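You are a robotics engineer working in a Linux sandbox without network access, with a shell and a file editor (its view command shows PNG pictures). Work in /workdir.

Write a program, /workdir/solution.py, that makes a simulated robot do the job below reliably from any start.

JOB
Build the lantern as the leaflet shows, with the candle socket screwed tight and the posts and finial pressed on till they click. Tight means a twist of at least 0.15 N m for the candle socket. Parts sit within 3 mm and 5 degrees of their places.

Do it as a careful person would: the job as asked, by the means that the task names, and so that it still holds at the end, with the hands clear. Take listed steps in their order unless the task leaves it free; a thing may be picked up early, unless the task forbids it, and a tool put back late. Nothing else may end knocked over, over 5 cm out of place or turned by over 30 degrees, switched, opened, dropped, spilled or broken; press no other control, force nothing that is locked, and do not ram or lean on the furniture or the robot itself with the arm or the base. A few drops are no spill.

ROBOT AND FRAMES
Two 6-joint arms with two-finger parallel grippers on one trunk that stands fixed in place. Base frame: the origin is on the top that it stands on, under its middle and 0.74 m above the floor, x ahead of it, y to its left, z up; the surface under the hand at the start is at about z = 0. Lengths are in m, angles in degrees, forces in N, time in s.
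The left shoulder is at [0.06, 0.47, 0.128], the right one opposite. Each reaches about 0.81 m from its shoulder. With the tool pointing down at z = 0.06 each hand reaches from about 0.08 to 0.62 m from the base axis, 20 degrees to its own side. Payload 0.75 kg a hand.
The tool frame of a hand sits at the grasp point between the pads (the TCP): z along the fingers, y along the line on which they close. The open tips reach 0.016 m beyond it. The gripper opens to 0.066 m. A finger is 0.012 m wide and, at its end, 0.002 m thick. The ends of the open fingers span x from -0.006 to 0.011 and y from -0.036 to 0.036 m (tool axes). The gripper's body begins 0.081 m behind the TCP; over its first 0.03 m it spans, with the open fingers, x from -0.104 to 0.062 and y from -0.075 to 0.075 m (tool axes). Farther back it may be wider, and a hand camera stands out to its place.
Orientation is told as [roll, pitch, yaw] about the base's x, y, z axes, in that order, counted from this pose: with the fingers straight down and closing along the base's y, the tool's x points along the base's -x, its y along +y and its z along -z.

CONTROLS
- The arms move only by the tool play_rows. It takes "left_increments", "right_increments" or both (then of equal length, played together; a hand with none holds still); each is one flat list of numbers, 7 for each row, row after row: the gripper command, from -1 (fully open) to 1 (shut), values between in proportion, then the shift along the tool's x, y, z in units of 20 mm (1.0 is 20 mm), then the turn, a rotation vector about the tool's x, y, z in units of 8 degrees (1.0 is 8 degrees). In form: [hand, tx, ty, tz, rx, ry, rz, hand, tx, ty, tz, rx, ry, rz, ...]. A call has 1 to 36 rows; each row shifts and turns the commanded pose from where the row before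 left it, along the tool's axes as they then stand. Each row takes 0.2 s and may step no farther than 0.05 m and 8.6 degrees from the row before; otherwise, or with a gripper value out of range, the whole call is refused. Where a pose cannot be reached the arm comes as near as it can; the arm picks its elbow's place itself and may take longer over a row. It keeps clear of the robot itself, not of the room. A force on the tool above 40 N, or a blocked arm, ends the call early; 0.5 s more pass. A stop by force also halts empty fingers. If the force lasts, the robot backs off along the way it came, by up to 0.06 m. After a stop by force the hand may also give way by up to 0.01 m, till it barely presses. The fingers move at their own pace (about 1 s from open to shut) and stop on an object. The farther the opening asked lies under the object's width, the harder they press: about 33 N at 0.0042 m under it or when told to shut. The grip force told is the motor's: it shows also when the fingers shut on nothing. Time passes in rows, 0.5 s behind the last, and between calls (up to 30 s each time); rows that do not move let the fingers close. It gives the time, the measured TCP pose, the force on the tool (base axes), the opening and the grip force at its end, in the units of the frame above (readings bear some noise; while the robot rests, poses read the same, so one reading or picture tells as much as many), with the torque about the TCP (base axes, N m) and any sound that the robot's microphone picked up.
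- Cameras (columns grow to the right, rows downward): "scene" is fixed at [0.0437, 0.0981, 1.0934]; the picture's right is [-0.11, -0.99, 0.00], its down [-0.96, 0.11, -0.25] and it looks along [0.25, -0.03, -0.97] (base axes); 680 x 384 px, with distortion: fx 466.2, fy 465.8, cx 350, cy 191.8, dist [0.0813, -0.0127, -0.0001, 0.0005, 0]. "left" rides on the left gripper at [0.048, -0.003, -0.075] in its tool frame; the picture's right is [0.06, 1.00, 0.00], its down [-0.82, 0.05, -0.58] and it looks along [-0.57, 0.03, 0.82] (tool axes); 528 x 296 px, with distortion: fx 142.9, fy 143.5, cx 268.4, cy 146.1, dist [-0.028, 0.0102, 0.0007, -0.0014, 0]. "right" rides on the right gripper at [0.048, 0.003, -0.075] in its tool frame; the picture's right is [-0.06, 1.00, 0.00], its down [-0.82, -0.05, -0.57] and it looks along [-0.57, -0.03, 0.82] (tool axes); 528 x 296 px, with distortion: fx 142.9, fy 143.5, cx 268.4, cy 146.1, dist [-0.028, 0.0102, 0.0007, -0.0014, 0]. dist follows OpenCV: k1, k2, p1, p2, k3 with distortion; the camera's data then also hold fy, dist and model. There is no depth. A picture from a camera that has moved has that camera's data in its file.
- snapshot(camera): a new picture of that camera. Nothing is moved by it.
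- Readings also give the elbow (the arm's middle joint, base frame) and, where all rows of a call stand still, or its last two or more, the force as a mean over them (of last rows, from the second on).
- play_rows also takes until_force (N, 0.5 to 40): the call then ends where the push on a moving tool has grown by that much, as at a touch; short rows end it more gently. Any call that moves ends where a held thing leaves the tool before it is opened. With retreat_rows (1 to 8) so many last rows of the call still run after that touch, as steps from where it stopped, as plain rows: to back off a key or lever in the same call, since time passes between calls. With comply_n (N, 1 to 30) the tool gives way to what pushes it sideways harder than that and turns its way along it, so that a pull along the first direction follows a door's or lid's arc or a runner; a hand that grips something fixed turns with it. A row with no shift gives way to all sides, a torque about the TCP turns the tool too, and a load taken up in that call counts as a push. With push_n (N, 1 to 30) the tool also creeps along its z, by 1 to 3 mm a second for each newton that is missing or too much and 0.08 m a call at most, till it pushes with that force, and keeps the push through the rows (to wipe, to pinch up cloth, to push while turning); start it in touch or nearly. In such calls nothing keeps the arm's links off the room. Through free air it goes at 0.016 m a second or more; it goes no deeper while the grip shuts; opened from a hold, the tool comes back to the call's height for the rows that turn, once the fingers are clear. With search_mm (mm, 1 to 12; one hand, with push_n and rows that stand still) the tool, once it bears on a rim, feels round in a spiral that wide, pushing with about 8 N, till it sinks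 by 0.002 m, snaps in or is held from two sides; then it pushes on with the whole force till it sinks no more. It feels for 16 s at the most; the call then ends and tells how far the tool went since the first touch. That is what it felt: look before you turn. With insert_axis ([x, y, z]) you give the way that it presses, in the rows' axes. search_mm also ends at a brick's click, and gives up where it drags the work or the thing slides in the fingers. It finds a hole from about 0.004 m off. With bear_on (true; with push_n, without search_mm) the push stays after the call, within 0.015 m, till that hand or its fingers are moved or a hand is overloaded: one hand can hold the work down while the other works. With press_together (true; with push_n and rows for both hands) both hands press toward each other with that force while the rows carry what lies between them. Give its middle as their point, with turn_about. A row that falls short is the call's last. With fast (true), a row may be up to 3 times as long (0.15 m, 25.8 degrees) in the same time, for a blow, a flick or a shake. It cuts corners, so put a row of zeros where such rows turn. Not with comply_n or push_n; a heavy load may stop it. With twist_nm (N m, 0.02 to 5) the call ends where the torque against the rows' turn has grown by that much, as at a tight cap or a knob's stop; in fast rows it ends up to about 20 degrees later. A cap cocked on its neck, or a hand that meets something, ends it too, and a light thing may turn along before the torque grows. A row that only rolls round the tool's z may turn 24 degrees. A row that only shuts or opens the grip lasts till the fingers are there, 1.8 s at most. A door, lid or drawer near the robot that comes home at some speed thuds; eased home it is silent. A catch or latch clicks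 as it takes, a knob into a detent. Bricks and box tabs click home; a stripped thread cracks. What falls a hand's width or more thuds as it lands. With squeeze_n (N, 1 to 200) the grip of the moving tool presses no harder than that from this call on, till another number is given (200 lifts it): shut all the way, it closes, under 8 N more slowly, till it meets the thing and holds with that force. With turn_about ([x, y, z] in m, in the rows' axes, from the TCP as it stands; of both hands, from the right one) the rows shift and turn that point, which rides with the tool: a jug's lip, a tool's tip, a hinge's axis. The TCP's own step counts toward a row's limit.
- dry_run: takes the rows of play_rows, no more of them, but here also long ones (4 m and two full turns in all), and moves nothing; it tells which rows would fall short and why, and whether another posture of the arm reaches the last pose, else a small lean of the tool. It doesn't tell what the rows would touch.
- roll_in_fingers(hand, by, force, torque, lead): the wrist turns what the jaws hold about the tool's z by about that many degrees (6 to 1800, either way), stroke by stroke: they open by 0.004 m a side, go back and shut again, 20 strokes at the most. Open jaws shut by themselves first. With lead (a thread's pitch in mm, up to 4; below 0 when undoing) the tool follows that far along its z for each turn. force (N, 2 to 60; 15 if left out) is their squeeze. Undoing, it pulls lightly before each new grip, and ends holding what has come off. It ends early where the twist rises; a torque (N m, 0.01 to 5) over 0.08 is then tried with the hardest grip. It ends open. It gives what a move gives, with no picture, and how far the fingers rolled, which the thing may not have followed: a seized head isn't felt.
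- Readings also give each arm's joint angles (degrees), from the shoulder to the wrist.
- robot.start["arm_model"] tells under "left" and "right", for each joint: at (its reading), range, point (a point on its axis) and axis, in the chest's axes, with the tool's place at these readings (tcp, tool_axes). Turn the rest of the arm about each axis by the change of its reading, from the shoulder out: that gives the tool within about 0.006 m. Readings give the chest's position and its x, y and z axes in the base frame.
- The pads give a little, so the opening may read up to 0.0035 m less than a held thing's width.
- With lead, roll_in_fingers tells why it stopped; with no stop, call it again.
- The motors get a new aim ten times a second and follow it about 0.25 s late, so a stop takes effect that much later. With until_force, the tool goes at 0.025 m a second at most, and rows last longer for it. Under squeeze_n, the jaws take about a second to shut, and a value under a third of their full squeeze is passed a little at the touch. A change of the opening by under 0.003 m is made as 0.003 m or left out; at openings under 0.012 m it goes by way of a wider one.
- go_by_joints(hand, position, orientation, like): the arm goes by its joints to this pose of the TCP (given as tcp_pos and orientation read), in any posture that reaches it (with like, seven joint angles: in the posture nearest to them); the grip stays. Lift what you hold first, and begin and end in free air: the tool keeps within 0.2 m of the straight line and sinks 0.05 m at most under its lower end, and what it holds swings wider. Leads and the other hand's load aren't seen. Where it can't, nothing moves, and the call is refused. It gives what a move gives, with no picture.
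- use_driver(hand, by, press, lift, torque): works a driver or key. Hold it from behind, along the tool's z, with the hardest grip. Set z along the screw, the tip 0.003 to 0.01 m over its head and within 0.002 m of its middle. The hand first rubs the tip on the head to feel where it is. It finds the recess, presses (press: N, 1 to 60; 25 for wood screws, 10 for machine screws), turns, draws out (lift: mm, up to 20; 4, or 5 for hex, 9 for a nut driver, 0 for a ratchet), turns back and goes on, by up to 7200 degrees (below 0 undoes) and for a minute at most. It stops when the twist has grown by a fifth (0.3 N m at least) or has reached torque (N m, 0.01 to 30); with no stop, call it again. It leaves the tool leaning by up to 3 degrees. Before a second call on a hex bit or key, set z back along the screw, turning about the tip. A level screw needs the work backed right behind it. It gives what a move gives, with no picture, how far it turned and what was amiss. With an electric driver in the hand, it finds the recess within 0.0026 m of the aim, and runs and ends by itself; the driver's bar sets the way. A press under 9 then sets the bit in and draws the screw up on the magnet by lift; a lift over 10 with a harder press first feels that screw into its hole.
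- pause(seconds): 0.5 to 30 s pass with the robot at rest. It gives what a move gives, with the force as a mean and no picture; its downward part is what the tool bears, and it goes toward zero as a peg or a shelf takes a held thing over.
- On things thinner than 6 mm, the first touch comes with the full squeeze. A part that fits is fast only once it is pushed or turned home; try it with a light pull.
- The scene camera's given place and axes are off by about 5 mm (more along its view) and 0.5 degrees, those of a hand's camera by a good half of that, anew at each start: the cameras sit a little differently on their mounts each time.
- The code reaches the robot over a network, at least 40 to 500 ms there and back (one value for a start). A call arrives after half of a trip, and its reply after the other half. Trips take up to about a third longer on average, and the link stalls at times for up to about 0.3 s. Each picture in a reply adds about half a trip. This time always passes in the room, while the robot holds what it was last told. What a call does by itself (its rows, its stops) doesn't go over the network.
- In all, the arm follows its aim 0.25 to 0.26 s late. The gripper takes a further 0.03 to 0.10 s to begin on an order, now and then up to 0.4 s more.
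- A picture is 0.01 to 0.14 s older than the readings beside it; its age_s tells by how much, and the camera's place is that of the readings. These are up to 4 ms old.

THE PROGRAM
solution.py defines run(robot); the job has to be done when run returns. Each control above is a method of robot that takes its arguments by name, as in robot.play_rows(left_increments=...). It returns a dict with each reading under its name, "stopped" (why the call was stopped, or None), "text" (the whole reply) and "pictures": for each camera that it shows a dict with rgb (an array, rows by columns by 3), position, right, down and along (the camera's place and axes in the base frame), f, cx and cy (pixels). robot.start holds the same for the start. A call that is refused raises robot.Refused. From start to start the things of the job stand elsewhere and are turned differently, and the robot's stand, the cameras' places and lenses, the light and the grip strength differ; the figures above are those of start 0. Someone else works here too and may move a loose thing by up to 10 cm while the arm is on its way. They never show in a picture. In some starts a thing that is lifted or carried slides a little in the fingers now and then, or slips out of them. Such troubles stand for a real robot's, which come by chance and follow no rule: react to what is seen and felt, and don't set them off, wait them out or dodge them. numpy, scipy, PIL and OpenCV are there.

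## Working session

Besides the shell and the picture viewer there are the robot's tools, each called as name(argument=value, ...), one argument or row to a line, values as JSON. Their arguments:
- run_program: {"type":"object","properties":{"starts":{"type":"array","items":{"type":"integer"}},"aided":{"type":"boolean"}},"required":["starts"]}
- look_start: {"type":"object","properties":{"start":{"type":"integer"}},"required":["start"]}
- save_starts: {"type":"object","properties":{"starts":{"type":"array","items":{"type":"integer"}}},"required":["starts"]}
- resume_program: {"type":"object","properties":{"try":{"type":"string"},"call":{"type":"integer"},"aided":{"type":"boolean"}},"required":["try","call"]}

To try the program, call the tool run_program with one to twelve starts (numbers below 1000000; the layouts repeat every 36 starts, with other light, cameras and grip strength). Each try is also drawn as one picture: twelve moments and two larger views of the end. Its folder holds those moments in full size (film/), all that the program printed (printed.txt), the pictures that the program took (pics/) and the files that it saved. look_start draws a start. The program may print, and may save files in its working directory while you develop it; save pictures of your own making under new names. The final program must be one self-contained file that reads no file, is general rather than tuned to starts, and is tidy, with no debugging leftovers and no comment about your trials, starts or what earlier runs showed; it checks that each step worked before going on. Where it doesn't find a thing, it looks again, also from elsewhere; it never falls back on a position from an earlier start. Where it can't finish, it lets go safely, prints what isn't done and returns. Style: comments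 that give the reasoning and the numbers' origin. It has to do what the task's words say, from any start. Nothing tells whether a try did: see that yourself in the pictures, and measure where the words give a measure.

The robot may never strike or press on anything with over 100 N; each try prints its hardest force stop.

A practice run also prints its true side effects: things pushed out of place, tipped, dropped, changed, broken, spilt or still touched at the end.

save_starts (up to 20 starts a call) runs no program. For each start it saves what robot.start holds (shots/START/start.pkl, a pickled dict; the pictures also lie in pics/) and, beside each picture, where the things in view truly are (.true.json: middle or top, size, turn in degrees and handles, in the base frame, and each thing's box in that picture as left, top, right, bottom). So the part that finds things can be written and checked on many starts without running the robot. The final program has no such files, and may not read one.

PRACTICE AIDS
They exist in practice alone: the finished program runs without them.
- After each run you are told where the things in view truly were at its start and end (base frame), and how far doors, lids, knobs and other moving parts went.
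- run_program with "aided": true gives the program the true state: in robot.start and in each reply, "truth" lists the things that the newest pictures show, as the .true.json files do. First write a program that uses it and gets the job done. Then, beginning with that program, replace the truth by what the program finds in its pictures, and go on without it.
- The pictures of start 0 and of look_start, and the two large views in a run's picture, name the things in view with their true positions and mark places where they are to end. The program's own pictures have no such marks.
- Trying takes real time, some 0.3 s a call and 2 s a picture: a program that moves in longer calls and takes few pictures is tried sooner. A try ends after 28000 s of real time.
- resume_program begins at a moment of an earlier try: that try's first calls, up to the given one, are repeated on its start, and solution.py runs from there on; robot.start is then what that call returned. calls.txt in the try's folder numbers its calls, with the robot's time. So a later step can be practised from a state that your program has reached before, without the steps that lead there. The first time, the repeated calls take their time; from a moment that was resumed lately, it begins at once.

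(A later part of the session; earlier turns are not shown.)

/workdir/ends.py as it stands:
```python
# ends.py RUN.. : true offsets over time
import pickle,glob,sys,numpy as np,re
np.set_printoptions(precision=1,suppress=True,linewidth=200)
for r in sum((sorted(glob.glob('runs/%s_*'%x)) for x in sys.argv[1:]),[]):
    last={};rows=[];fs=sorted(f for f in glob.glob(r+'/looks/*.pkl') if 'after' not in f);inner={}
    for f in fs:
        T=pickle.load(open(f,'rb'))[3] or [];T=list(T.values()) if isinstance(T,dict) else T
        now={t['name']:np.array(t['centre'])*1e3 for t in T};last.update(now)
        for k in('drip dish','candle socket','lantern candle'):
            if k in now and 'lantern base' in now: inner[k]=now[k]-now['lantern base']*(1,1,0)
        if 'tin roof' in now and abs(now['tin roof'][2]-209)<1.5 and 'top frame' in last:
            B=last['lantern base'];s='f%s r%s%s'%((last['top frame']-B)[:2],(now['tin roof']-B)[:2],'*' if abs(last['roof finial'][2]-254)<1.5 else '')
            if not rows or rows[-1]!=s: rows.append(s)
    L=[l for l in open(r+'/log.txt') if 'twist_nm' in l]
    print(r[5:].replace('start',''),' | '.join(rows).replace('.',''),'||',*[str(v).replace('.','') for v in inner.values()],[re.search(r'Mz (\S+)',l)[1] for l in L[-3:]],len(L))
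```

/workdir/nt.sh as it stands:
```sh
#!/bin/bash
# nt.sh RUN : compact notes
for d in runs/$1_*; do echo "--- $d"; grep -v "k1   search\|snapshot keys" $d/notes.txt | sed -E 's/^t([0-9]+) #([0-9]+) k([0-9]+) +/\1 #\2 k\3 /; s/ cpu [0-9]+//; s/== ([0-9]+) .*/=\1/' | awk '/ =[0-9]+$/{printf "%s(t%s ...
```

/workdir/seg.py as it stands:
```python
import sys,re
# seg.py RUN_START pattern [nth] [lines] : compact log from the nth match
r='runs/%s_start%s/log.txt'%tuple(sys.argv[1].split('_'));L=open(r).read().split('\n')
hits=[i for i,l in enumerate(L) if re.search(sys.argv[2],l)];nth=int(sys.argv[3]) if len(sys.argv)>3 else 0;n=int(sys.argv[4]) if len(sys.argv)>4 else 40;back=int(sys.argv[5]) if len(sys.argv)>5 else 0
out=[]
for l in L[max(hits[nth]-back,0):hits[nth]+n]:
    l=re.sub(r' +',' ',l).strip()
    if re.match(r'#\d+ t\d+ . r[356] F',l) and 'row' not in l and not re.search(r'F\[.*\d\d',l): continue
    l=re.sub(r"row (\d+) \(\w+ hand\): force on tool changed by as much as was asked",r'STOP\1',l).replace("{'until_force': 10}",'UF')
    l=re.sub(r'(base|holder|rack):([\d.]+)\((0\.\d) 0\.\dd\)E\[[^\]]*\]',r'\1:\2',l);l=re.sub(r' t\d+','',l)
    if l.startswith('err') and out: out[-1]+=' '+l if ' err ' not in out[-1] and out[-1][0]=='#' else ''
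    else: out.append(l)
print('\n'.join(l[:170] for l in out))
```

```bash
cd /workdir; ./nt.sh 033 | cut -c1-500 | sed -n '60,200p'; python3 ends.py 033 | cut -c1-300
```

```text
--- runs/033_start377
=0(t119) 
119 #28 k12 SURVEY
=1(t150) 
196 #68 k28 short 12.7
198 #69 k28 NOT IN socket
=2(t321) =3(t363) =4(t417) =5(t478) =6(t532) =7(t587) =8(t700) =9(t824) =10(t876) =11(t928) 
985 #443 k160 CENTRE [2.  1.6] E[0.1 0.6 -0.1] moved [-0.7 -1.   0.5] 1
=12(t989) 
--- runs/033_start378
=0(t111) 
111 #26 k11 SURVEY
119 #30 k13 TROUBLE the dish is not where it was 
=1(t163) =2(t313) =3(t356) =4(t412) =5(t468) =6(t521) =7(t569) =8(t669) =9(t776) =10(t833) =11(t881) 
941 #444 k162 CENTRE [ 1.7 -0.4] E[-0.1 0.6 0.1] moved [-0.4  0.1  0.4] 3
=12(t944) 
--- runs/033_start379
=0(t110) 
110 #27 k11 SURVEY socket:1mm 17d m0.29
=1(t154) =2(t308) 
308 #113 k33 TRUE MOVE base [-3.  2.  0.] -1.0
=3(t356) =4(t408) =5(t471) =6(t529) =7(t583) =8(t706) =9(t825) =10(t890) 
960 #443 k140 short 9.5
962 #444 k140 NOT IN roof
=11(t987) 
1047 #499 k161 CENTRE [-1.5 -1.4] E[-1.5 -1.3 0.0] moved [0.7 0.5 0.2] 1
=12(t1052) 
--- runs/033_start380
=0(t124) 
124 #29 k12 SURVEY socket:1mm 6d m0.30
=1(t163) 
211 #68 k28 short 13.1
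214 #69 k28 NOT IN socket
220 #76 k32 SLID socket [-0.7 0.0 -1.7]mm [0.3 -4.0 0.9]d
=2(t345) =3(t392) =4(t453) =5(t516) =6(t574) =7(t621) =8(t735) =9(t852) =10(t930) 
980 #421 k149 SLID roof [-0.9 -0.9 12.0]mm [-0.6 -0.0 2.7]d
=11(t1014) 
1046 #452 k162 SLID finial [-1.5 -0.0 0.7]mm [2.0 2.9 -3.4]d
1076 #472 k170 CENTRE [ 2.3 -0.6] E[1.1 0.3 -0.1] moved [-1.4  0.5 -0.1] 1
=12(t1081) 
--- runs/033_start5004
=0(t102) 
102 #26 k11 SURVEY
=1(t132) 
163 #56 k22 #56 t163 l r12  F[-3  1  0] w0.0 row 10 (left hand): held thing left tool 
163 #56 k22 TROUBLE a move was cut short: stopped in row 10 (left hand): the held thing left the tool; the commanded pose is now the measured one 
171 #61 k25 TROUBLE the socket seems to lie where no grip takes it to its place regrip
182 #65 k28 RETAKE socket on None tilt 90 z 14 E[-2.9 2.9 0.0]
199 #68 k28 #68 t199 l r11  F[-5  2  0] w45.6 row 8 (left hand): force on tool passed its limit at 56 N (readings are from after stop) 
199 #68 k28 TROUBLE a move was cut short: stopped in row 8 (left hand): the force on the tool passed its limit at 56 N (the readings are from after the stop); the command
200 #71 k30 RETAKE socket on None tilt 90 z 14 E[-2.9 3.0 0.0]
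212 #74 k30 #74 t212 l r11  F[-5  3  1] w45.4 row 8 (left hand): force on tool passed its limit at 53 N (readings are from after stop) 
212 #74 k30 TROUBLE a move was cut short: stopped in row 8 (left hand): the force on the tool passed its limit at 53 N (the readings are from after the stop); the command
214 #77 k32 RETAKE socket on None tilt 90 z 14 E[-2.9 3.0 0.0]
225 #80 k32 #80 t225 l r11  F[-3  1  2] w44.9 row 8 (left hand): force on tool passed its limit at 52 N (readings are from after stop) 
225 #80 k32 TROUBLE a move was cut short: stopped in row 8 (left hand): the force on the tool passed its limit at 52 N (the readings are from after the stop); the command
226 #83 k34 RETAKE socket on None tilt 90 z 14 E[-2.9 3.0 -0.0]
238 #86 k34 #86 t238 l r11  F[-5  2  0] w44.6 row 8 (left hand): force on tool passed its limit at 51 N (readings are from after stop) 
238 #86 k34 TROUBLE a move was cut short: stopped in row 8 (left hand): the force on the tool passed its limit at 51 N (the readings are from after the stop); the command
239 #89 k36 RETAKE socket on None tilt 90 z 14 E[-2.9 3.0 -0.0]
251 #92 k36 #92 t251 l r11  F[-4  3  1] w45.4 row 8 (left hand): force on tool passed its limit at 56 N (readings are from after stop) 
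251 #92 k36 GAVE UP the socket, screwed tight

--- runs/033_start5009
=0(t144) 
144 #32 k13 SURVEY
=1(t182) =2(t327) =3(t372) 
445 #173 k58 ABOVE post 3 True 12
=4(t445) 
522 #211 k69 ABOVE post 4 True 9
=5(t522) 
587 #244 k80 ABOVE post 2 True 8
=6(t587) 
648 #277 k91 ABOVE post 1 True 9
=7(t648) =8(t773) =9(t890) =10(t959) =11(t1016) 
1046 #475 k162 SET finial on None lean -31
1116 #511 k175 CENTRE [ 1.4 -1.2] E[0.3 0.8 -0.5] moved [-1.4  0.9  0.7] 2
1138 #525 k178 ABOVE finial True 11
=12(t1138) 
--- runs/033_start5018
=0(t112) 
112 #28 k11 SURVEY dish:2mm 0d m0.25
=1(t158) =2(t310) =3(t357) 
419 #163 k54 ABOVE post 4 True 8
=4(t419) 
498 #198 k65 ABOVE post 3 True 8
=5(t498) 
558 #232 k76 ABOVE post 1 True 11
=6(t558) 
622 #267 k87 ABOVE post 2 True 9
=7(t622) =8(t744) =9(t869) =10(t927) =11(t990) 
1048 #474 k167 CENTRE [ 0.2 -1.3] E[-1.6 -1.1 -0.3] moved [-0.4  0.3 -0.4] 1
1068 #486 k170 ABOVE finial True 9
=12(t1068) 
033_372 f[0 0] r[ 0 -1] | f[0 0] r[1 1] | f[0 0] r[1 0] | f[0 0] r[1 0]* || [ 0  0 42] [ 0  0 57] [ 0 -1 87] ['0.16', '-0.40', '-0.44'] 6
033_373 f[0 1] r[1 1] | f[0 1] r[2 0] | f[0 0] r[1 0]* | f[0 1] r[-1  1]* || [ 0  0 42] [ 0  0 57] [ 0  0 87] ['0.15', '-0.45', '-0.48'] 6
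033_374 f[0 1] r[2 2] | f[1 0] r[ 2 -1]* | f[1 0] r[ 2 -1] | f[1 0] r[ 2 -1]* | f[1 0] r[1 0]* || [ 0  0 42] [ 0  0 57] [ 0  0 87] ['0.14', '-0.28', '-0.23'] 6
033_375 f[0 1] r[1 2] | f[0 1] r[1 1] | f[0 1] r[1 0]* || [ 0  0 42] [ 0  0 57] [ 0  1 87] ['0.12', '-0.45', '-0.36'] 6
033_376 f[-1 -1] r[-1  0] | f[-1 -1] r[-1 -1] | f[-1 -1] r[ 0 -2] | f[-1  0] r[-1  0]* || [ 0  0 42] [ 0  0 57] [ 0  0 87] ['0.14', '-0.12', '-0.08'] 6
033_377 f[1 1] r[2 2] | f[1 1] r[1 2] | f[1 1] r[2 2] | f[1 1] r[2 2]* | f[1 1] r[2 1]* | f[1 1] r[1 0]* || [ 0  1 42] [ 0  0 57] [-1  1 87] ['0.10', '-0.37', '-0.43'] 6
033_378 f[1 1] r[1 2] | f[1 1] r[1 1] | f[1 1] r[2 0]* | f[1 0] r[ 2 -1]* || [ 0 -1 42] [ 0  0 57] [ 0  0 87] ['0.08', '-0.32', '-0.33'] 6
033_379 f[0 0] r[0 0] | f[1 0] r[ 0 -2]* | f[0 0] r[-1 -1]* | f[0 0] r[0 0]* || [ 0  0 42] [ 0  0 57] [ 0  1 87] ['0.14', '-0.33', '-0.39'] 6
033_380 f[1 0] r[3 0] | f[1 0] r[ 2 -1] | f[1 0] r[ 2 -1]* | f[1 0] r[1 0]* || [ 1  0 42] [ 0  0 57] [ 0  0 87] ['0.08', '-0.35', '-0.24'] 6
033_5004  || [ 1 -1 42] [163 291  14] [110 166  31] [] 0
033_5009 f[1 0] r[ 2 -1] | f[1 0] r[ 1 -1] | f[ 1 -1] r[ 2 -2] | f[ 1 -1] r[ 1 -2]* || [ 1 -1 42] [ 0  0 57] [ 0  0 87] ['0.13', '-0.38', '-0.36'] 6
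033_5018 f[1 1] r[1 2] | f[1 1] r[2 0]* || [ 0  0 42] [ 0  0 57] [ 0  0 87] ['0.07', '-0.43', '-0.33'] 6
```

```bash
cd /workdir; python3 seg.py 033_5004 'TAKE socket' 0 70 2 | cut -c1-220
```

```text
astray 1.6 [0.8 -0.5 1.3]mm [-0.6 -0.1 60.0]d
== 1 the drip dish cpu 96
TAKE socket left lean -20 cost 6.6
#47 l r3 F[ 4 -6 -2] w53.8
#48 l r26 F[ 1 -2 3] w53.8
#49 l r5 F[1 0 2] w53.8
#50 l r10 F[ 1 -1 4] w53.8 err [0.1 -0.4 0.6]mm [0.2 0.1 -0.1]d
search socket left k21 0 m0.00 err -1 2s
look21 l socket:0.84(0.2 0.1d)E[1.4 -0.3 -0.8]
#52 l r5 F[ 1 -1 3] w53.8
#53 l r8 UF F[1 0 3] w53.8 err [0.5 1.1 -0.5]mm [0.1 0.2 -0.1]d
short -0.5
look22 l socket:0.78(0.1 0.0d)E[1.4 -0.5 -0.8]
#55 l r3 {'squeeze_n': 15} F[1 0 4] w37.2
#56 l r12 F[-3 1 0] w0.0 row 10 (left hand): held thing left tool err [-1.0 -0.3 -19.0]mm [-0.1 -0.1 -0.1]d
a move was cut short: stopped in row 10 (left hand): the held thing left the tool; the commanded pose is now the measured one
TROUBLE a move was cut short: stopped in row 10 (left hand): the held thing left the tool; the commanded pose is now the measured one
#57 l r3 F[-2 0 0] w13.9
FIND socket {}
#59 l r23 F[1 0 3] w66.0
search socket left k24 0 m0.00 err -1 2s
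look24 l base:0.89(10.5 0.6d)E[-10.1 6.4 0.0] socket:0.83(11.9 1.0d)E[-3.0 3.2 0.1] candle:0.83(13.2 7.9d)E[-1.1 1.2 -0.3]
the socket seems to lie where no grip takes it to its place
TROUBLE the socket seems to lie where no grip takes it to its place regrip
FIND socket {}
#63 l r3 F[-8 1 -2] w66.0
search socket left k27 0 m0.00 err -1 2s
look27 l base:0.96 socket:0.80(0.7 1.9d)E[-2.9 2.9 0.0] candle:0.86(0.3 1.2d)E[-1.3 1.0 -0.1]
RETAKE socket on None tilt 90 z 14 E[-2.9 2.9 0.0]
TAKE socket left lean 40 cost 18.3
#66 l r3 F[-6 1 -1] w46.1
#67 l r20 F[1 0 3] w46.1
#68 l r11 F[-5 2 0] w45.6 row 8 (left hand): force on tool passed its limit at 56 N (readings are from after stop) err [-0.2 -1.3 61.1]mm [0.5 -2.9 0.1]d
a move was cut short: stopped in row 8 (left hand): the force on the tool passed its limit at 56 N (the readings are from after the stop); the commanded pose is now the m
TROUBLE a move was cut short: stopped in row 8 (left hand): the force on the tool passed its limit at 56 N (the readings are from after the stop); the commanded pose is n
#69 l r3 F[ 2 0 -5] w45.6 err [0.8 -1.3 -2.2]mm [-0.0 0.6 -0.1]d
RETAKE socket on None tilt 90 z 14 E[-2.9 3.0 0.0]
TAKE socket left lean 40 cost 15.6
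#72 l r3 F[ 1 -1 -4] w45.6
#73 l r7 F[1 0 4] w45.6
#74 l r11 F[-5 3 1] w45.4 row 8 (left hand): force on tool passed its limit at 53 N (readings are from after stop) err [-0.4 -2.0 61.2]mm [0.2 -2.6 0.0]d
a move was cut short: stopped in row 8 (left hand): the force on the tool passed its limit at 53 N (the readings are from after the stop); the commanded pose is now the m
TROUBLE a move was cut short: stopped in row 8 (left hand): the force on the tool passed its limit at 53 N (the readings are from after the stop); the commanded pose is n
#75 l r3 F[ 0 0 -5] w45.4 err [1.0 -1.3 -2.9]mm [0.1 0.3 -0.4]d
RETAKE socket on None tilt 90 z 14 E[-2.9 3.0 0.0]
TAKE socket left lean 40 cost 15.4
#78 l r3 F[ 1 0 -4] w45.4
#79 l r7 F[ 1 -1 4] w45.4
#80 l r11 F[-3 1 2] w44.9 row 8 (left hand): force on tool passed its limit at 52 N (readings are from after stop) err [0.1 -1.9 61.0]mm [0.1 -2.9 0.0]d
a move was cut short: stopped in row 8 (left hand): the force on the tool passed its limit at 52 N (the readings are from after the stop); the commanded pose is now the m
TROUBLE a move was cut short: stopped in row 8 (left hand): the force on the tool passed its limit at 52 N (the readings are from after the stop); the commanded pose is n
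#81 l r3 F[ 2 -2 -4] w45.1 err [0.6 -1.9 -2.2]mm [0.0 0.6 -0.6]d
RETAKE socket on None tilt 90 z 14 E[-2.9 3.0 -0.0]
TAKE socket left lean 40 cost 15.3
#84 l r3 F[ 3 -1 -3] w45.1
#85 l r7 F[ 2 -1 4] w45.1
#86 l r11 F[-5 2 0] w44.6 row 8 (left hand): force on tool passed its limit at 51 N (readings are from after stop) err [-0.1 -1.0 61.2]mm [0.2 -2.5 0.3]d
a move was cut short: stopped in row 8 (left hand): the force on the tool passed its limit at 51 N (the readings are from after the stop); the commanded pose is now the m
TROUBLE a move was cut short: stopped in row 8 (left hand): the force on the tool passed its limit at 51 N (the readings are from after the stop); the commanded pose is n
#87 l r3 F[ 0 -1 -5] w45.6 err [1.1 -1.2 -2.4]mm [0.2 0.3 -0.6]d
```

```bash
cd /workdir; grep -n "def shelves_shape" -A32 src/20_shapes.py; grep -n "def leaflet_shape" -A16 src/20_shapes.py; sed -n 40,75p src/40_motion.py; ls runs/033_start5004/ runs/033_start5004/film; grep -n "FURNITURE" src/*.py
```

```text
231:def shelves_shape(gap=260, wide=421, deep=215, high=115, slab=14):
232-    """The two shelves at the back of the table; the origin lies midway between their fronts."""
233-    shape = Shape().fills((20, 900), 0, 900, at=(deep + 30, 0))     # the wall behind them
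234-    for side in (1, -1):
235-        at = (deep / 2, side * (gap + wide / 2))
236-        shape.box("shelf", (deep / 2, wide / 2), high - slab, high, at).fills((deep / 2, wide / 2), 0, high, at)
237-        for y in np.linspace(gap + 7, gap + wide - 7, 4):
238-            shape.box("shelf", (deep / 2 - 2, 6), 0, high - slab, at=(deep / 2, side * y))
239-        shape.fills((45, 140), high, high + 85, at=(105, side * (gap + 280)))   # their tins
240-    return shape.plain((6, -702, high - 1), (deep, 702, high - 1))
241-
242-
243-def leaflet_shape(half=210, high=305):
244-    shape = Shape().box("paper", (1, half), 0, high).fills((30, half), 0, high, at=(28, 0))
245-    return shape.plain((0, -half - 30, -18), (0, half + 30, high + 24))
246-
247-
248-# Where the posts stand along their holder's x and the panes along their rack's y.
249-POST_SLOTS = np.array([-84, -28, 28, 84]) * MM
250-PANE_SLOTS = np.array([-69, -23, 23, 69]) * MM
251-
252-
253-def finger_shape(width, tip=16, near=8.3, far=-1.5, root=-28, flare=7.6, slope=25, side=19.8):
254-    """The two fingers' sharp edges in the tool frame, which show where the hand camera sits."""
255-    shape = Shape()
256-    for s in (1, -1):
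257-        def at(x, y, z):
258-            return np.array([x, s * (width / MM / 2 + y), z])
259-        a, b, c, d = at(near, 0, tip), at(far, 0, tip), at(root, flare, -55), at(side, slope, -40)
260-        shape.piece("finger", [a, b, c, d, at(near, 1.5, tip), at(far, 1.5, tip), at(root, slope, -55)])
261-        shape.lines += [(a * MM, b * MM), (b * MM, (b + 0.85 * (c - b)) * MM),
262-                        (at(near, 1.5, tip) * MM, (0.4 * at(near, 1.5, tip) + 0.6 * d) * MM)]
263-    return shape
243:def leaflet_shape(half=210, high=305):
244-    shape = Shape().box("paper", (1, half), 0, high).fills((30, half), 0, high, at=(28, 0))
245-    return shape.plain((0, -half - 30, -18), (0, half + 30, high + 24))
246-
247-
248-# Where the posts stand along their holder's x and the panes along their rack's y.
249-POST_SLOTS = np.array([-84, -28, 28, 84]) * MM
250-PANE_SLOTS = np.array([-69, -23, 23, 69]) * MM
251-
252-
253-def finger_shape(width, tip=16, near=8.3, far=-1.5, root=-28, flare=7.6, slope=25, side=19.8):
254-    """The two fingers' sharp edges in the tool frame, which show where the hand camera sits."""
255-    shape = Shape()
256-    for s in (1, -1):
257-        def at(x, y, z):
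258-            return np.array([x, s * (width / MM / 2 + y), z])
259-        a, b, c, d = at(near, 0, tip), at(far, 0, tip), at(root, flare, -55), at(side, slope, -40)
    a hand is settled by eye, the fingers' place is known much better than the rest, and theirs count threefold."""
    hand = [(HAND_BALLS, 1), (finger_balls(round(width, 3)), 3 if settled else 1)]
    if load is not None:
        hand.append((load_balls(load.shape, load.local), 1))
    return [np.vstack([np.c_[balls, np.full(len(balls), gain)] for balls, gain in link])
            for link in ([(UPPER_ARM_BALLS, 1)], [(FOREARM_BALLS, 1)], hand)]


def gaps_to(things, points, far):
    """How far each point is from the bulk of some (shape, pose) pairs, as long as that is not far."""
    gaps, squares = np.full(len(points), far), np.square(points).sum(axis=1)
    for shape, frame in things:
        for middle, half in shape.bulk:
            middle = carry(frame, middle)
            near = np.flatnonzero(squares - 2 * points @ middle + middle @ middle < (np.linalg.norm(half) + far) ** 2)
            local = np.abs((points[near] - middle) @ frame[:3, :3])
            beyond = (local if len(half) == 3 else np.c_[np.hypot(local[:, 0], local[:, 1]), local[:, 2]]) - half
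            distance = np.linalg.norm(np.maximum(beyond, 0), axis=1) + np.minimum(beyond.max(axis=1), 0)
            gaps[near] = np.minimum(gaps[near], distance)
    return gaps


class Room:
    """Tells how far one arm stays from the table and from a list of (shape, pose) pairs."""

    def __init__(self, world, hand, things, balls, table=True):
        self.world, self.hand, self.things, self.balls, self.table = world, hand, things, balls, table
        self.radius, self.gain = np.vstack(balls)[:, 3:].T

    def clearance(self, joints):
        """The least gap for each row of joints; gaps over 5 cm are not told apart."""
        joints = np.atleast_2d(joints)
        if len(joints) >= 400:
            return np.concatenate([self.clearance(some) for some in np.array_split(joints, len(joints) // 200)])
        points = np.concatenate([balls[:, :3] @ frame[:, :3, :3].transpose(0, 2, 1) + frame[:, None, :3, 3]
                                 for balls, frame in zip(self.balls, self.world.links(self.hand, joints))], axis=1)
runs/033_start5004/:
calls.txt
cp_0.pkl
cp_1.pkl
film
film.png
log.txt
looks
notes.txt
pics
printed.txt
solution.py
start.pkl
texts.txt

runs/033_start5004/film:
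00_0s.png
01_47s.png
02_71s.png
03_102s.png
04_118s.png
05_133s.png
06_157s.png
07_185s.png
08_201s.png
09_227s.png
10_240s.png
11_256s.png
src/60_find.py:5:FURNITURE = 4       # mm by which the shapes of the leaflet and the shelves may be wrong
src/70_job.py:32:        self.shelves = world.add("shelves", shelves_shape(), upright, rough=FURNITURE)
src/70_job.py:33:        self.leaflet = world.add("leaflet", leaflet_shape(), (tipped(30, 0), 0), rough=FURNITURE)
```

```bash
cd /workdir; cat src/60_find.py
```

```text
# ---------------------------------------------------------------------------------- finding things

TABLE = np.array([(-0.06, -0.58), (0.60, 0.72)])    # corners of the top, as far as the arms work on it
BACK = np.array([(0.38, -0.12), (0.60, 0.28)])      # the part of it, along the wall, where the leaflet can stand
FURNITURE = 4       # mm by which the shapes of the leaflet and the shelves may be wrong
ASKEW = doubt(6, 4, 6, 1.5)     # a slender thing that has fallen may lean on others
MOVED = 0.12        # how far from its place a thing is looked for first: it may be moved by 10 cm


def area_round(point, reach):
    return np.clip(point[:2] + reach * np.array([[-1], [1]]), *TABLE)


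class Search:
    """Looks for a body, with all that rides on it, in one picture: on the table, or if the base is
    given, on that."""

    def __init__(self, world, picture, body, base=None):
        self.world, self.picture, self.body, self.base = world, picture, body, base
        self.family = world.family(body)
        self.level = BASE_TOP if base else 0
        self.ground = [(Shape().box("mahogany", 900, -1, 0), pose(BASE_TOP * UP))] if base else []
        # Pixels that show other known things, or lie on the picture's border, are covered.
        camera = world.camera(picture.camera)[0]
        columns, rows = np.meshgrid(*(np.arange(1, size, 3) for size in picture.size))
        rays = picture.rays(np.c_[columns.ravel(), rows.ravel()]) @ camera[:3, :3].T
        self.others = world.scene(without=[base] + [member for member, _ in self.family] + world.lost())
        mask = np.isfinite(first_hits(self.others, camera[:3, 3], rays)[0]).reshape(rows.shape)
        mask[[0, -1]], mask[:, [0, -1]] = True, True
        mask = cv2.resize(mask.astype(np.uint8), tuple(picture.size), interpolation=cv2.INTER_NEAREST)
        self.covered = cv2.dilate(mask, np.ones((5, 5), np.uint8))
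        # Most of the rest of the top is bare, which gives the table's colour in this light.
        tint, top = picture.tints(0.8), picture.pixels(carry(inverse(camera), grid(TABLE, 0.01)))[None]
        bare = sample(tint, top)[sample(self.covered, top, cv2.INTER_NEAREST) == 0]
        self.tint = tint - np.median(bare if len(bare) else tint.reshape(-1, 3), axis=0).astype(np.float32)

    def judge(self, frame, shifts):
        """The best few (likeness, pose) among a pose's shifts. A few edges weed out most of them."""
        camera = self.world.camera(self.picture.camera)[0]
        parts = [(member.shape, local) for member, local in self.family]
        edges = Edges(self.picture, camera, parts, frame, self.ground, margin=-120)
        if self.base:       # the grain of its dark wood would pass for any edge of unknown sign
            edges.keep(np.any(edges.between == MATERIALS.index("mahogany"), axis=1))
            edges.signed = ~edges.crease
        if np.sum(~edges.crease) < 10:
            return []
        edges.keep(self.world.random.permutation(len(edges)))
        for count, kept in ((16, 80), (120, 3)):
            some = copy.copy(edges)
            some.keep(slice(count))
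            pixels = self.picture.pixels(some.seen + (shifts @ camera[:3, :3])[:, None])
            score = some.likeness(self.tint, self.covered, pixels, 1.6)
            best = np.argsort(-score)[:kept]
            shifts, score = shifts[best], score[best]
        return [(value, pose(shift) @ frame) for value, shift in zip(score, shifts)]

    def merit(self, share):
        """How well the body matches where it is, given the share of its edges that fit; 1 is perfect.
        More of a large or long thing is hidden, and little resembles it, so its match counts double."""
        likeness = sum(score for score, _ in self.judge(self.body.local, np.zeros((1, 3))))
        return share * likeness * (2 if self.body.large or self.body.slender else 1)

    def borne(self, frame):
        """Whether the body could stay at a pose. On the base its middle has to lie inside the edge. It
        cannot be within something else, and if it is off the table it has to touch something."""
        marks = load_balls(self.body.shape, frame)[:, :3]
        middle = carry(frame, self.body.shape.corners).mean(axis=0, keepdims=True)
        middle[0, 2] = max(middle[0, 2], 10 * MM)       # high enough to lie deep within what stands there
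        if self.base and np.abs(carry(inverse(self.world.pose(self.base)), middle)[0, :2]).max() > 75 * MM:
            return False
        if self.body.slender and not self.body.flat:
            gaps, heights = gaps_to(self.others, marks, 0.02), marks[:, 2] - self.level
            if gaps[heights < heights.min() + 0.02].min() < -8 * MM or min(gaps.min(), heights.min()) > 8 * MM:
                return False
        return self.body.large or gaps_to(self.others, middle, 0.01)[0] > -5 * MM

    def scan(self, area, rest, period):
        """Slides the outline over an area of the table in all its turns; the best places come first.
        It is drawn anew for each tile, as it changes with the angle of view."""
        eye, radius = self.world.camera(self.picture.camera)[0][:3, 3], self.body.shape.radius
        tile = min(0.22 if self.picture.camera == "scene" else 0.1, (area[1] - area[0]).max())
        found = []
        for centre in grid(area, tile):
            pixel = np.linalg.norm(centre - eye) / self.picture.focal[0]
            shifts = grid(np.array([[-1, -1], [1, 1]]) * tile / 2, max(min(1.8 * pixel, radius / 7), 1.5 * MM))
            # From one turn to the next, the rim moves by some 6 px.
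            for towards in np.arange(0, period + 1e-6, np.clip(6 * pixel / radius, 7 * DEG, 30 * DEG)):
                found += self.judge(pose(centre + self.level * UP, turn(2, towards)) @ rest, shifts)
        return [frame for score, frame in sorted(found, key=lambda entry: -entry[0]) if score > 0.07]

    def candidates(self, area, rest, period, refuted):
        """The best few places that differ from each other and from refuted ones, and are not taken up."""
        def among(frame, others, distance, angle):
            return any(np.less(miss(frame, other), (distance, angle)).all() for other in others)

        chosen = []
        for frame in self.scan(area, rest, period):
            if (len(chosen) < 8 and not among(frame, chosen, 12 * MM, 20 * DEG)
                    and not among(frame, refuted, 25 * MM, 50 * DEG) and self.borne(frame)):
                chosen.append(frame)
        return chosen

    def place(self, area, rests, merit, refuted=(), least=MATCH):
        """Fits the body at the best places in turn and leaves it at the best of them, if enough of its
        edges match there and the match has some merit. Returns that merit, or 0. The first
        way to rest is the likely one; unlike ones have more look-alikes than cases, and count half."""
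        world, body = self.world, self.body
        before = best = world.save()
        sigma = ASKEW if body.slender else doubt(6, 0.05, np.clip(0.4 / body.shape.radius, 4, 15), 0.3)
        for frames in [self.candidates(area, *rest, refuted) for rest in rests]:
            for frame in frames:
                odds = 1 if body.slender or abs(frame[2, 2] - rests[0][0][2, 2]) < 0.6 else 0.5
                world.restore(before)
                world.spot(body, frame, sigma, self.picture.camera)
                share = world.observe(self.picture, body, whole=True, least=least) or 0
                value = odds * self.merit(share)
                if share >= least and value > merit and self.borne(body.local):
                    best, merit = world.save(), value
        world.restore(best)
        return 0 if best is before else merit

    def furnish(self, turns):
        """Finds furniture, which is plain and partly out of view, by its colour: it stands where its face
        covers most pixels of that colour, and fewest lie just outside. Its edges then tell the rest."""
        world, body, (spots, on) = self.world, self.body, self.body.shape.spots
        own, table = (np.exp(-np.square((self.tint - MEANS[kind]) / SPREADS[kind]).sum(axis=2) / 6)
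                      for kind in (body.shape.materials[0], 0))
        votes = ((2 * own / (own + table + 0.05) - 1) * (self.covered == 0)).astype(np.float32)
        camera, shifts, found = world.camera("scene")[0], grid(BACK, 0.008), []
        for _, frame in turned(np.eye(4), turns):
            points = carry(inverse(camera) @ frame @ body.rests[0][0], spots)
            pixels = self.picture.pixels(points + (shifts @ camera[:3, :3])[:, None])
            score = sample(votes, pixels) @ np.where(on, 1, -1)
            found.append((score.max() / on.sum(), pose(shifts[score.argmax()]) @ frame @ body.rests[0][0]))
        score, frame = max(found, key=lambda entry: entry[0])
        if score < 0.05:
            raise Trouble(f"the {body.name} cannot be made out")
        world.spot(body, frame, doubt(5, 0.05, 2, 0.05) if len(turns) > 1 else doubt(12, 0.05, 0.1, 0.05), "scene")
        world.observe(self.picture, body, least=0.3)


class Eyes:
    """Takes the pictures, and moves idle hands to where they see what is wanted."""

    def __init__(self, world, arms, base, things):
        self.world, self.arms, self.base = world, arms, base
        self.things = things        # what stands on the table at first, large things before small
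        self.confirmed = {}         # what a hand has seen from close by, with the merit of its best view
        self.upset = set()          # what may have fallen over
        self.fingers = world.add("fingers", None)
        for hand in HANDS:
            self.see_fingers(Picture(hand, arms.robot.start["pictures"][hand]))
        self.blank = world.save()

    def snapshot(self, camera):
        picture = Picture(camera, self.arms.call("snapshot", camera=camera)["pictures"][camera])
        if camera in HANDS:
            self.world.read_joints(camera, solve(camera, picture.given @ inverse(self.world.seat[camera])))
        return picture

    def see_fingers(self, picture):
        world, hand = self.world, picture.camera
        self.fingers.shape = finger_shape(world.width[hand])
        world.put(self.fingers, np.eye(4), doubt(0.25, 0.15, 0.15), hand)
        world.observe(picture, self.fingers, arms=[OTHER[hand]])
        self.fingers.local = None

    def look(self, hands, *bodies, anew=None):
        """Takes pictures and learns from the bodies in them; tells how well each one matched. Any of
        them may have crept a little since it was last seen. A hand sees its own pane edge-on, to no use."""
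        world, pictures, shares = self.world, [self.snapshot(hand) for hand in hands], {}
        for body in dict.fromkeys(bodies):
            if body is None or not body.known or body.fast:
                continue
            world.loosen(body, 0.3 * body.give)
            useful = [picture for picture in pictures if not (body.flat and body.parent == picture.camera)]
            shares[body] = world.track(useful, body)
            if miss(world.pose(body), world.camera(hands[0])[0])[0] > 0.36:
                continue
            if body.parent is None and not body.large:
                shares[body] = self.scrutinise(pictures[0], body, shares[body], body is anew)
            elif seen(shares[body]):
                self.confirmed.setdefault(body, 0)
        return shares

    def scrutinise(self, picture, body, share, anew):
        """The few edges of a small thing may match by chance, so its colours have to agree as well. From
        afar its two ends are easily mixed up, so it may be searched for anew round its place; a new
        pose then has to beat the best view so far of the old one. Returns the share that matched."""
        def rate():
            base = self.base if self.marks(body)[:, 2].min() > BASE_TOP - 6 * MM else None
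            return Search(self.world, picture, body, base).merit(share or 0)

        if body.slender and body.local[2, 2] > 0.5 and seen(share):
            if Search(self.world, picture, body).borne(body.local):
                return share        # it stands among others of its colour, so only its edges can tell
            share = 0
        merit = max(rate(), self.confirmed.get(body, 0)) if seen(share) else 0
        area = area_round(self.marks(body).mean(axis=0), 0.045)
        if anew and self.search(picture, body, area, self.rests_near(body), max(merit + 0.05, 0.2)):
            share = self.world.observe(picture, body)
            merit = rate()
        if merit > 0.2:
            self.confirmed[body] = merit
        return share

    def search(self, picture, body, area, rests, merit, refuted=()):
        """Searches an area of the table and, for a small thing that has fallen, the top of the base too."""
        found = Search(self.world, picture, body).place(area, rests, merit, refuted)
        if body in self.upset and not body.large and self.base.known:
            top = np.clip(area_round(self.base.local[:3, 3], 0.085), *area)
            if np.ptp(top, axis=0).min() > 0.02:
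                rests = [rest for rest in rests if carry(rest[0], body.shape.corners)[:, 2].min() < 5 * MM]
                on_base = Search(self.world, picture, body, self.base)
                return on_base.place(top, rests, max(found, merit, 0.2), refuted) or found
        return found

    def find_wick(self, candle):
        """The ends of a lying candle differ only by the wick, a pale speck that shows from the side:
        4 to 7 mm past that end, the middle line is brighter than the lines 3 mm to both sides of it."""
        world = self.world
        hand = self.peer(self.marks(candle), across=heading(candle.local[:3, 2]), rises=(50, 65, 80))
        if not hand or not seen(self.look([hand], self.base, candle)[candle]):
            raise Missing(candle)
        picture, aside = self.snapshot(hand), unit(np.cross(UP, candle.local[:3, 2]))
        ends, ridges = [candle.local, candle.local @ pose(CANDLE_LENGTH * UP, turn(0, np.pi))], []
        for frame in ends:
            line = carry(frame, np.outer(CANDLE_LENGTH + np.arange(4, 8) * MM, UP))
            points = line + np.arange(-5, 6)[:, None, None] * MM * aside
            bright = sample(picture.rgb[..., 2], picture.pixels(carry(inverse(world.camera(hand)[0]), points)))
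            ridges.append((bright[3:-3] - np.maximum(bright[:-6], bright[6:])).max(axis=0).mean())
        candle.local = ends[np.argmax(ridges)]
        self.confirmed[candle] = 1      # no search by edges may overrule this

    def standing(self, large=False):
        return [body for body in self.things if body.known and body.parent is None and (body.large or not large)]

    def peer(self, marks, hands=HANDS, across=None, rises=(35, 50, 65)):
        """Takes the free hand that does it best to look at some points; tells which, if either can."""
        world = self.world
        views = [(*lookout(world, hand, marks, across=across, rises=rises), hand)
                 for hand in hands if not world.load(hand)]
        for _, tool, hand in sorted(views, key=lambda view: view[0]):
            if tool is not None:
                with contextlib.suppress(NoWay):
                    self.arms.park(OTHER[hand])
                    self.arms.opening[hand] = OPEN
                    self.arms.visit(hand, tool)
                    return hand
        return None

    def marks(self, body):
        return load_balls(body.shape, self.world.pose(body))[:, :3]

    def confirm(self, body, camera=None):
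        """Has a hand check a thing's place from close by, each time across the last hand's view. One view
        leaves open how far off a fallen post or pane is, so that has to stay put in two."""
        world, twice, agreed = self.world, body.slender and body.parent is None, 0
        self.confirmed.pop(body, None)
        for view in range(4):
            across = heading(world.pose(camera)[:3, 1]) + np.pi / 2 if camera in HANDS else None
            if twice:
                sight = (0, 0) if across is None else np.abs([np.cos(across), np.sin(across)])
                world.loosen(body, ASKEW * (not agreed) + np.pad(sight, (0, 4)) * 15 * MM)
            camera = self.peer(self.marks(body), across=across) if view < 2 or (twice and agreed) else None
            if camera:
                before = self.marks(body).mean(axis=0)
                shares = self.look([camera], *self.standing(large=True), body.root, body, *self.standing(), anew=body)
                stayed = np.linalg.norm(self.marks(body).mean(axis=0) - before) < 0.02
                agreed = (agreed * stayed + 1) * seen(shares.get(body))
            if agreed == 2 if twice else body in self.confirmed:
                return True
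        return False

    def rests_near(self, body):
        """A large thing with its load looks different from each side; it is taken to have been
        turned by less than 45 degrees. A small one rests as it did, unless it may have fallen over."""
        rests = [*body.rests, *body.falls]
        if body.known and body.parent is None and body.large:
            return [(pose(axes=turn(2, -45 * DEG) @ body.local[:3, :3]), 90 * DEG)]
        if body.known:
            rests = sorted(rests, key=lambda rest: abs(rest[0][2, 2] - self.world.pose(body)[2, 2]))
        return rests if body in self.upset or body.parent else rests[:1]

    def views(self, near):
        """Cameras with the areas to search in their pictures: from above first, then with the hands, from
        three sides round a point, and all over the table, beginning with what is near or hidden from above."""
        def remote(spot):
            cell = grid(area_round(spot, 0.1), 0.025)
            cell = cell[gaps_to(things, cell + 0.01 * UP, 0.02) > 0.015] + 0.02 * UP
            return np.linalg.norm(spot[:2] - near[:2]) - 0.015 * len(cell) * hidden(things, eye, cell)

        for area in (area_round(near, MOVED), TABLE):
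            for hand in HANDS:
                self.arms.park(hand)
            yield "scene", area
        things, eye = self.world.scene(without=self.world.lost()), self.world.camera("scene")[0][:3, 3]
        spots = [(near * (1, 1, 0), across * DEG) for across in (0, 60, 120)]
        for spot, across in spots + [(spot, None) for spot in sorted(grid(TABLE, 0.19), key=remote)]:
            hand = self.peer(grid(area_round(spot, 0.06), 0.06), across=across, rises=(50, 65, 80))
            if hand:
                self.look([hand], *self.standing(large=True))
                yield hand, area_round(spot, 0.13)

    def lose(self, body, area):
        """Forgets where a thing is. Until it is found, the arms keep above all of an area."""
        corners = np.vstack([carry(local, member.shape.corners) for member, local in self.world.family(body)])
        height = np.ptp(corners[:, 2])
        body.haze = Shape().fills((area[1] - area[0]) / 2 / MM, 0, height / MM, at=area.mean(axis=0) / MM)
        body.local = None

    def find(self, body, elsewhere=False):
        """Makes sure of a thing's place, or else searches for it until a hand confirms a new one. Nothing
        resembles a large thing, so for that a clear match is enough."""
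        world, refuted, last = self.world, [body.local] * elsewhere, (body.parent, body.local)
        near, rests, area = np.append(TABLE.mean(axis=0), 0), self.rests_near(body), TABLE
        if body.known:
            world.loosen(body, 3 * body.give)
            near = world.pose(body)[:3, 3]
            area = area_round(near, MOVED + body.shape.radius)
            if not elsewhere and self.confirm(body):
                return
        self.lose(body, area)
        try:
            for camera, region in self.views(near) if rests else ():
                merit = self.search(self.snapshot(camera), body, region, rests, 0.15, refuted)
                if merit:
                    if self.confirm(body, camera) or (body.large and merit > 0.6):
                        return
                    refuted.append(body.local)
                    self.lose(body, area)
            raise Lost(body, "is nowhere to be seen")
        except Trouble:
            body.parent, body.local = last
            self.upset.add(body)
            raise

    def doubtful(self, body):
        """Whether a small thing has matched no better than a shadow or a corner of something else can."""
        return body.parent is None and not body.large and self.confirmed.get(body, 1) < 0.45

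    def find_better(self, body):
        """Searches for a doubtful thing elsewhere; if it is nowhere else, that settles the doubt."""
        try:
            self.find(body, elsewhere=True)
        except Lost:
            self.confirmed[body] = 1

    def overlook(self, leaflet, shelves):
        """Searches one picture from above for everything."""
        world, picture = self.world, self.snapshot("scene")
        Search(world, picture, leaflet).furnish(np.arange(-16, 17, 4) * DEG)
        Search(world, picture, shelves).furnish([0])
        for body in self.things:
            Search(world, picture, body).place(TABLE, body.rests[:1], 0.15)

    def survey(self, leaflet, shelves):
        """Finds everything, and calibrates both arms on the base, whose square shows it best. A false
        match may have spoilt an earlier survey, so nothing of that is kept."""
        self.world.restore(self.blank)
        self.confirmed.clear()
        base = self.base
        for body in self.things:
            self.lose(body, TABLE)
        for hand in HANDS:
            self.arms.park(hand)
        self.overlook(leaflet, shelves)
        if not base.known:
            self.find(base)
        for hand, (across, rise) in itertools.product(HANDS, ((0, 55), (90, 40), (45, 70))):
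            if self.peer(self.marks(base), [hand], across * DEG, (rise, rise + 12)):
                if not seen(self.look([hand], *self.standing(large=True))[base]):
                    self.find(base)
        # All false matches go first, as one of them may cover a thing that is still to be found.
        for body in self.things:
            if body.known and body not in self.confirmed and not self.confirm(body):
                self.lose(body, TABLE)
        for body in self.things:
            if not body.known:
                self.find(body)

    def check_table(self):
        """Looks from above whether one of the large things has been moved, as the arms might run into it."""
        world, picture = self.world, self.snapshot("scene")
        for body in self.standing(large=True):
            share = world.track([picture], body, whole=True)
            if share is not None and share < MATCH:
                area = area_round(body.local[:3, 3], MOVED)
                Search(world, picture, body).place(area, self.rests_near(body), 0.2, least=0.65)
```

```bash
cd /workdir; export OMP_NUM_THREADS=1 OPENBLAS_NUM_THREADS=1; cat dev_env.py | head -40; sed -n 1,60p src/dev.py | cut -c1-240; grep -n -A14 '^#68\|^68 ' runs/033_start5004/texts.txt | head -30 | cut -c1-300
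```

```text
import glob as _g, pickle, sys, time
for _f in sorted(_g.glob('/workdir/src/[0-9]*.py')): exec(compile(open(_f).read(),_f,'exec'))
from mont import mont
from tr import truth,start
np.set_printoptions(linewidth=200,suppress=True,precision=4)
def draw(W,pic,bodies,s=3,crop=None,gamma=0.8,scene=None,flip=True,box=False):
    im=cv2.resize((255*(pic.rgb/255.)**gamma).astype(np.uint8),None,fx=s,fy=s,interpolation=cv2.INTER_CUBIC)
    allp=[]
    for b in bodies:
        if b.local is None: continue
        e=Edges(pic,W.camera(pic.camera)[0],[(b.shape,np.eye(4))],W.pose(b),scene or W.scene())
        for u,sg,cr in zip(e.pixel,e.signed,e.crease):
            cv2.circle(im,tuple(np.round(((u+0.5)*s-0.5)*8).astype(int)),9,(0,255,0) if sg else (0,255,255) if cr else (255,0,255),-1,cv2.LINE_AA,3);allp.append(u)
    if box and allp:
        c=(np.min(allp,0)+np.max(allp,0))/2;x0,y0=np.clip(c-box/2,0,pic.size-box).astype(int);crop=(x0,y0,x0+box,y0+box)
    if crop: im=im[crop[1]*s:crop[3]*s,crop[0]*s:crop[2]*s]
    return im[::-1,::-1] if flip and pic.camera!='scene' else im

def qof(r,h): return np.radians(np.array(r[h+'_joint angles'])[[0,1,3,4,5,6]])
SHORT={'lantern base':'base','drip dish':'dish','lantern candle':'candle','candle socket':'socket','roof finial':'finial','tin roof':'roof','top frame':'frame','post holder':'holder','pane holder':'rack','grooved post':'post'}
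def shape_of(n):
    if n.startswith('post'): return post_shape()
    if n in('red','green','blue','yellow'): return pane_shape(n)
    return globals()[n+'_shape']()
def true_poses(T):
    if isinstance(T,dict): T=list(T.values())
    out={};k=0
    for t in T:
        n=SHORT.get(t['name'],t['name'].split()[0]);c=np.array(t['centre']);R=turn(2,t['yaw']*DEG);z0=t['foot_top_z'][0]
        if n in('tack','leaflet') or n not in list(SHORT.values())+['red','green','blue','yellow']: continue
        if n=='post': n='post%d'%k;k+=1;z0+=0.014
        if n in('socket','finial'):
            R=turn(2,t['yaw']*DEG+LYING[n])@turn(1,t['tilt']*DEG);out[n]=pose(c-R[:,2]*t['size'][2]/2,R)
        else: out[n]=pose([c[0],c[1],z0],R)
    C=[out[k] for k in('green','blue','red','yellow') if k in out]
    if 'rack' not in out and len(C)==4: out['rack']=pose(np.mean([c[:3,3] for c in C],0)*(1,1,0),C[0][:3,:3])
    P=[out['post%d'%i] for i in range(k)]
    if 'holder' not in out and k==4: out['holder']=pose(np.mean([c[:3,3] for c in P],0)*(1,1,0),turn(2,heading(P[3][:3,3]-P[0][:3,3])))
    if 'holder' in out and k<4:
        for i in range(4): out['post%d'%i]=out['holder']@pose([POST_SLOTS[i],0,0.024])
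# ======== DEV HOOKS ========
import pickle, os, time, json, builtins, traceback
SHORT={'lantern base':'base','drip dish':'dish','lantern candle':'candle','candle socket':'socket','roof finial':'finial','tin roof':'roof','top frame':'frame','post holder':'holder','pane holder':'rack','grooved post':'post'}
DEV=dict(n=0,k=0,truth=None,t=0,known={})
np.set_printoptions(linewidth=200,suppress=True,precision=1)
INRUN='/runs/' in os.getcwd()
def print(*a,**k):
    k.pop('flush',None)
    if INRUN:
        with open('log.txt','a') as f: builtins.print(*a,file=f,**k)
    else: builtins.print(*a,**k)
def note(*a):
    print(*a)
    if INRUN:
        with open('notes.txt','a') as f: builtins.print('t%.0f #%d k%d'%(DEV['t'],DEV['n'],DEV['k']),*a,file=f)
class Cap(BaseException): pass
class Spy:
    def __init__(s,robot): s.r=robot;s.start=robot.start;s.Refused=robot.Refused
    def __getattr__(s,name):
        def f(**k):
            DEV['n']+=1
            if DEV['t']>DEV.get('cap',1e9): raise Cap()
            r=getattr(s.r,name)(**k)
            if 'truth' in r: DEV['truth']=r['truth']
            if name!='snapshot':
                DEV['t']=r['time']
                h=k.get('hand') or ('left' if 'left_increments' in k else 'right')
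                o={a:(np.round(b,2).tolist() if isinstance(b,list) else b) for a,b in k.items() if 'incre' not in a and a!='hand'}
                extra={a:b for a,b in r.items() if not any(t in a for t in('tcp_pos','orientation','force','torque','width','joint','elbow','chest','text','time','truth','pictures','stopped','stops so'))}
                line='  #%d t%.0f %s r%d %s F%s w%.1f %s %s'%(DEV['n'],r['time'],h[0],len(k.get(h+'_increments',[]))//7,o or '',np.round(r.get(h+'_mean force',r[h+'_contact_force'])).astype(int),r[h+'_width']*1e3,(r['stopped'] or '').split(
                if 'twist_nm' in k: line+=' Mz %.2f'%r[h+'_ft_torque'][2]
                hard=(r['stopped'] and not ('asked' in r['stopped'])) or extra.keys()-{'heard'} or (r.get('heard') and 'snap' not in str(r.get('heard')))
                (note if hard else print)(line)
                with open('texts.txt','a') as t: t.write('#%d %s\n%s\n'%(DEV['n'],name,r['text']))
            return r
        return f
def state_of(job):
    w=job.world;nm=lambda p:p if p is None or isinstance(p,str) else '@'+p.name
    return dict(state=w.state.copy(),spread=w.spread.copy(),bodies={k:(nm(b.parent),b.local,b.fast) for k,b in w.bodies.items()},joints=dict(w.joints),width=dict(w.width),
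      arms={k:dict(getattr(job.arms,k)) for k in('aim','opening')},n=DEV['n'],k=DEV['k'],sides=job.sides,confirmed={b.name:v for b,v in job.eyes.confirmed.items()})
def restore(job,S):
    w=job.world;w.state,w.spread=S['state'].copy(),S['spread'].copy();w.joints.update(S['joints']);w.width.update(S['width'])
    for k,(p,l,f) in S['bodies'].items(): b=w.bodies[k];b.parent=w.bodies[p[1:]] if p and p[0]=='@' else p;b.local=l;b.fast=f
    for k,v in S['arms'].items(): getattr(job.arms,k).update(v)
    job.sides=S['sides'];job.eyes.confirmed={w.bodies[k]:S['confirmed'][k] if isinstance(S['confirmed'],dict) else 0 for k in S['confirmed']}
    DEV['n'],DEV['k']=S['n'],S['k']
def wrap(cls,name):
    def deco(g):
        f=getattr(cls,name);setattr(cls,name,lambda self,*a,**k:g(f,self,*a,**k))
    return deco
def twist_txt(a,b): return '[%.1f %.1f %.1f]mm [%.1f %.1f %.1f]d'%(*(a[:3,3]-b[:3,3])/MM,*spin_of(a[:3,:3]@b[:3,:3].T)/DEG)
lean=lambda T:int(round(np.arccos(np.clip(-T[2,2],-1,1))/DEG*(1 if T[2,0]<=1e-6 else -1)))
def truths():
    T=DEV['truth'] or [];return list(T.values()) if isinstance(T,dict) else T
def short_of(t): return SHORT.get(t['name'],t['name'])
MID=dict(base=26,dish=6,socket=19.5,candle=30.5,post=63.5,frame=6.5,roof=39.5,finial=17,holder=12,rack=17)
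def centre(w,b): return carry(w.pose(b),[0,0,MID.get(b.name.split()[0],64)*MM])
def truth_of(w,b):
    c=[t for t in truths() if short_of(t)==b.name.rstrip(' 1234')]
    return min(c,key=lambda t:np.linalg.norm(t['centre']-centre(w,b))) if c else None
835:#68 play_rows
836-time: 199.1
837-left_tcp_pos: [0.5224, 0.3628, 0.132]
838-left_orientation: [-2.7, -41.4, 36.9]
839-left_contact_force: [-4.9, 2.5, 0.1]
840-left_ft_torque: [-0.12, -0.14, 0.0]
841-left_width: 0.0456
842-left_grasp_force: 0.1
843-left_joint angles: [27.0, 12.3, 0.0, 102.7, -46.7, 51.8, 88.4]
844-left_elbow: [0.1689, 0.4148, 0.408]
845-right_tcp_pos: [0.2614, -0.4742, 0.298]
846-right_orientation: [-1.0, -2.4, -1.7]
847-right_contact_force: [-0.4, 0.0, 0.0]
848-right_ft_torque: [0.02, -0.04, 0.04]
849-right_width: 0.066
```

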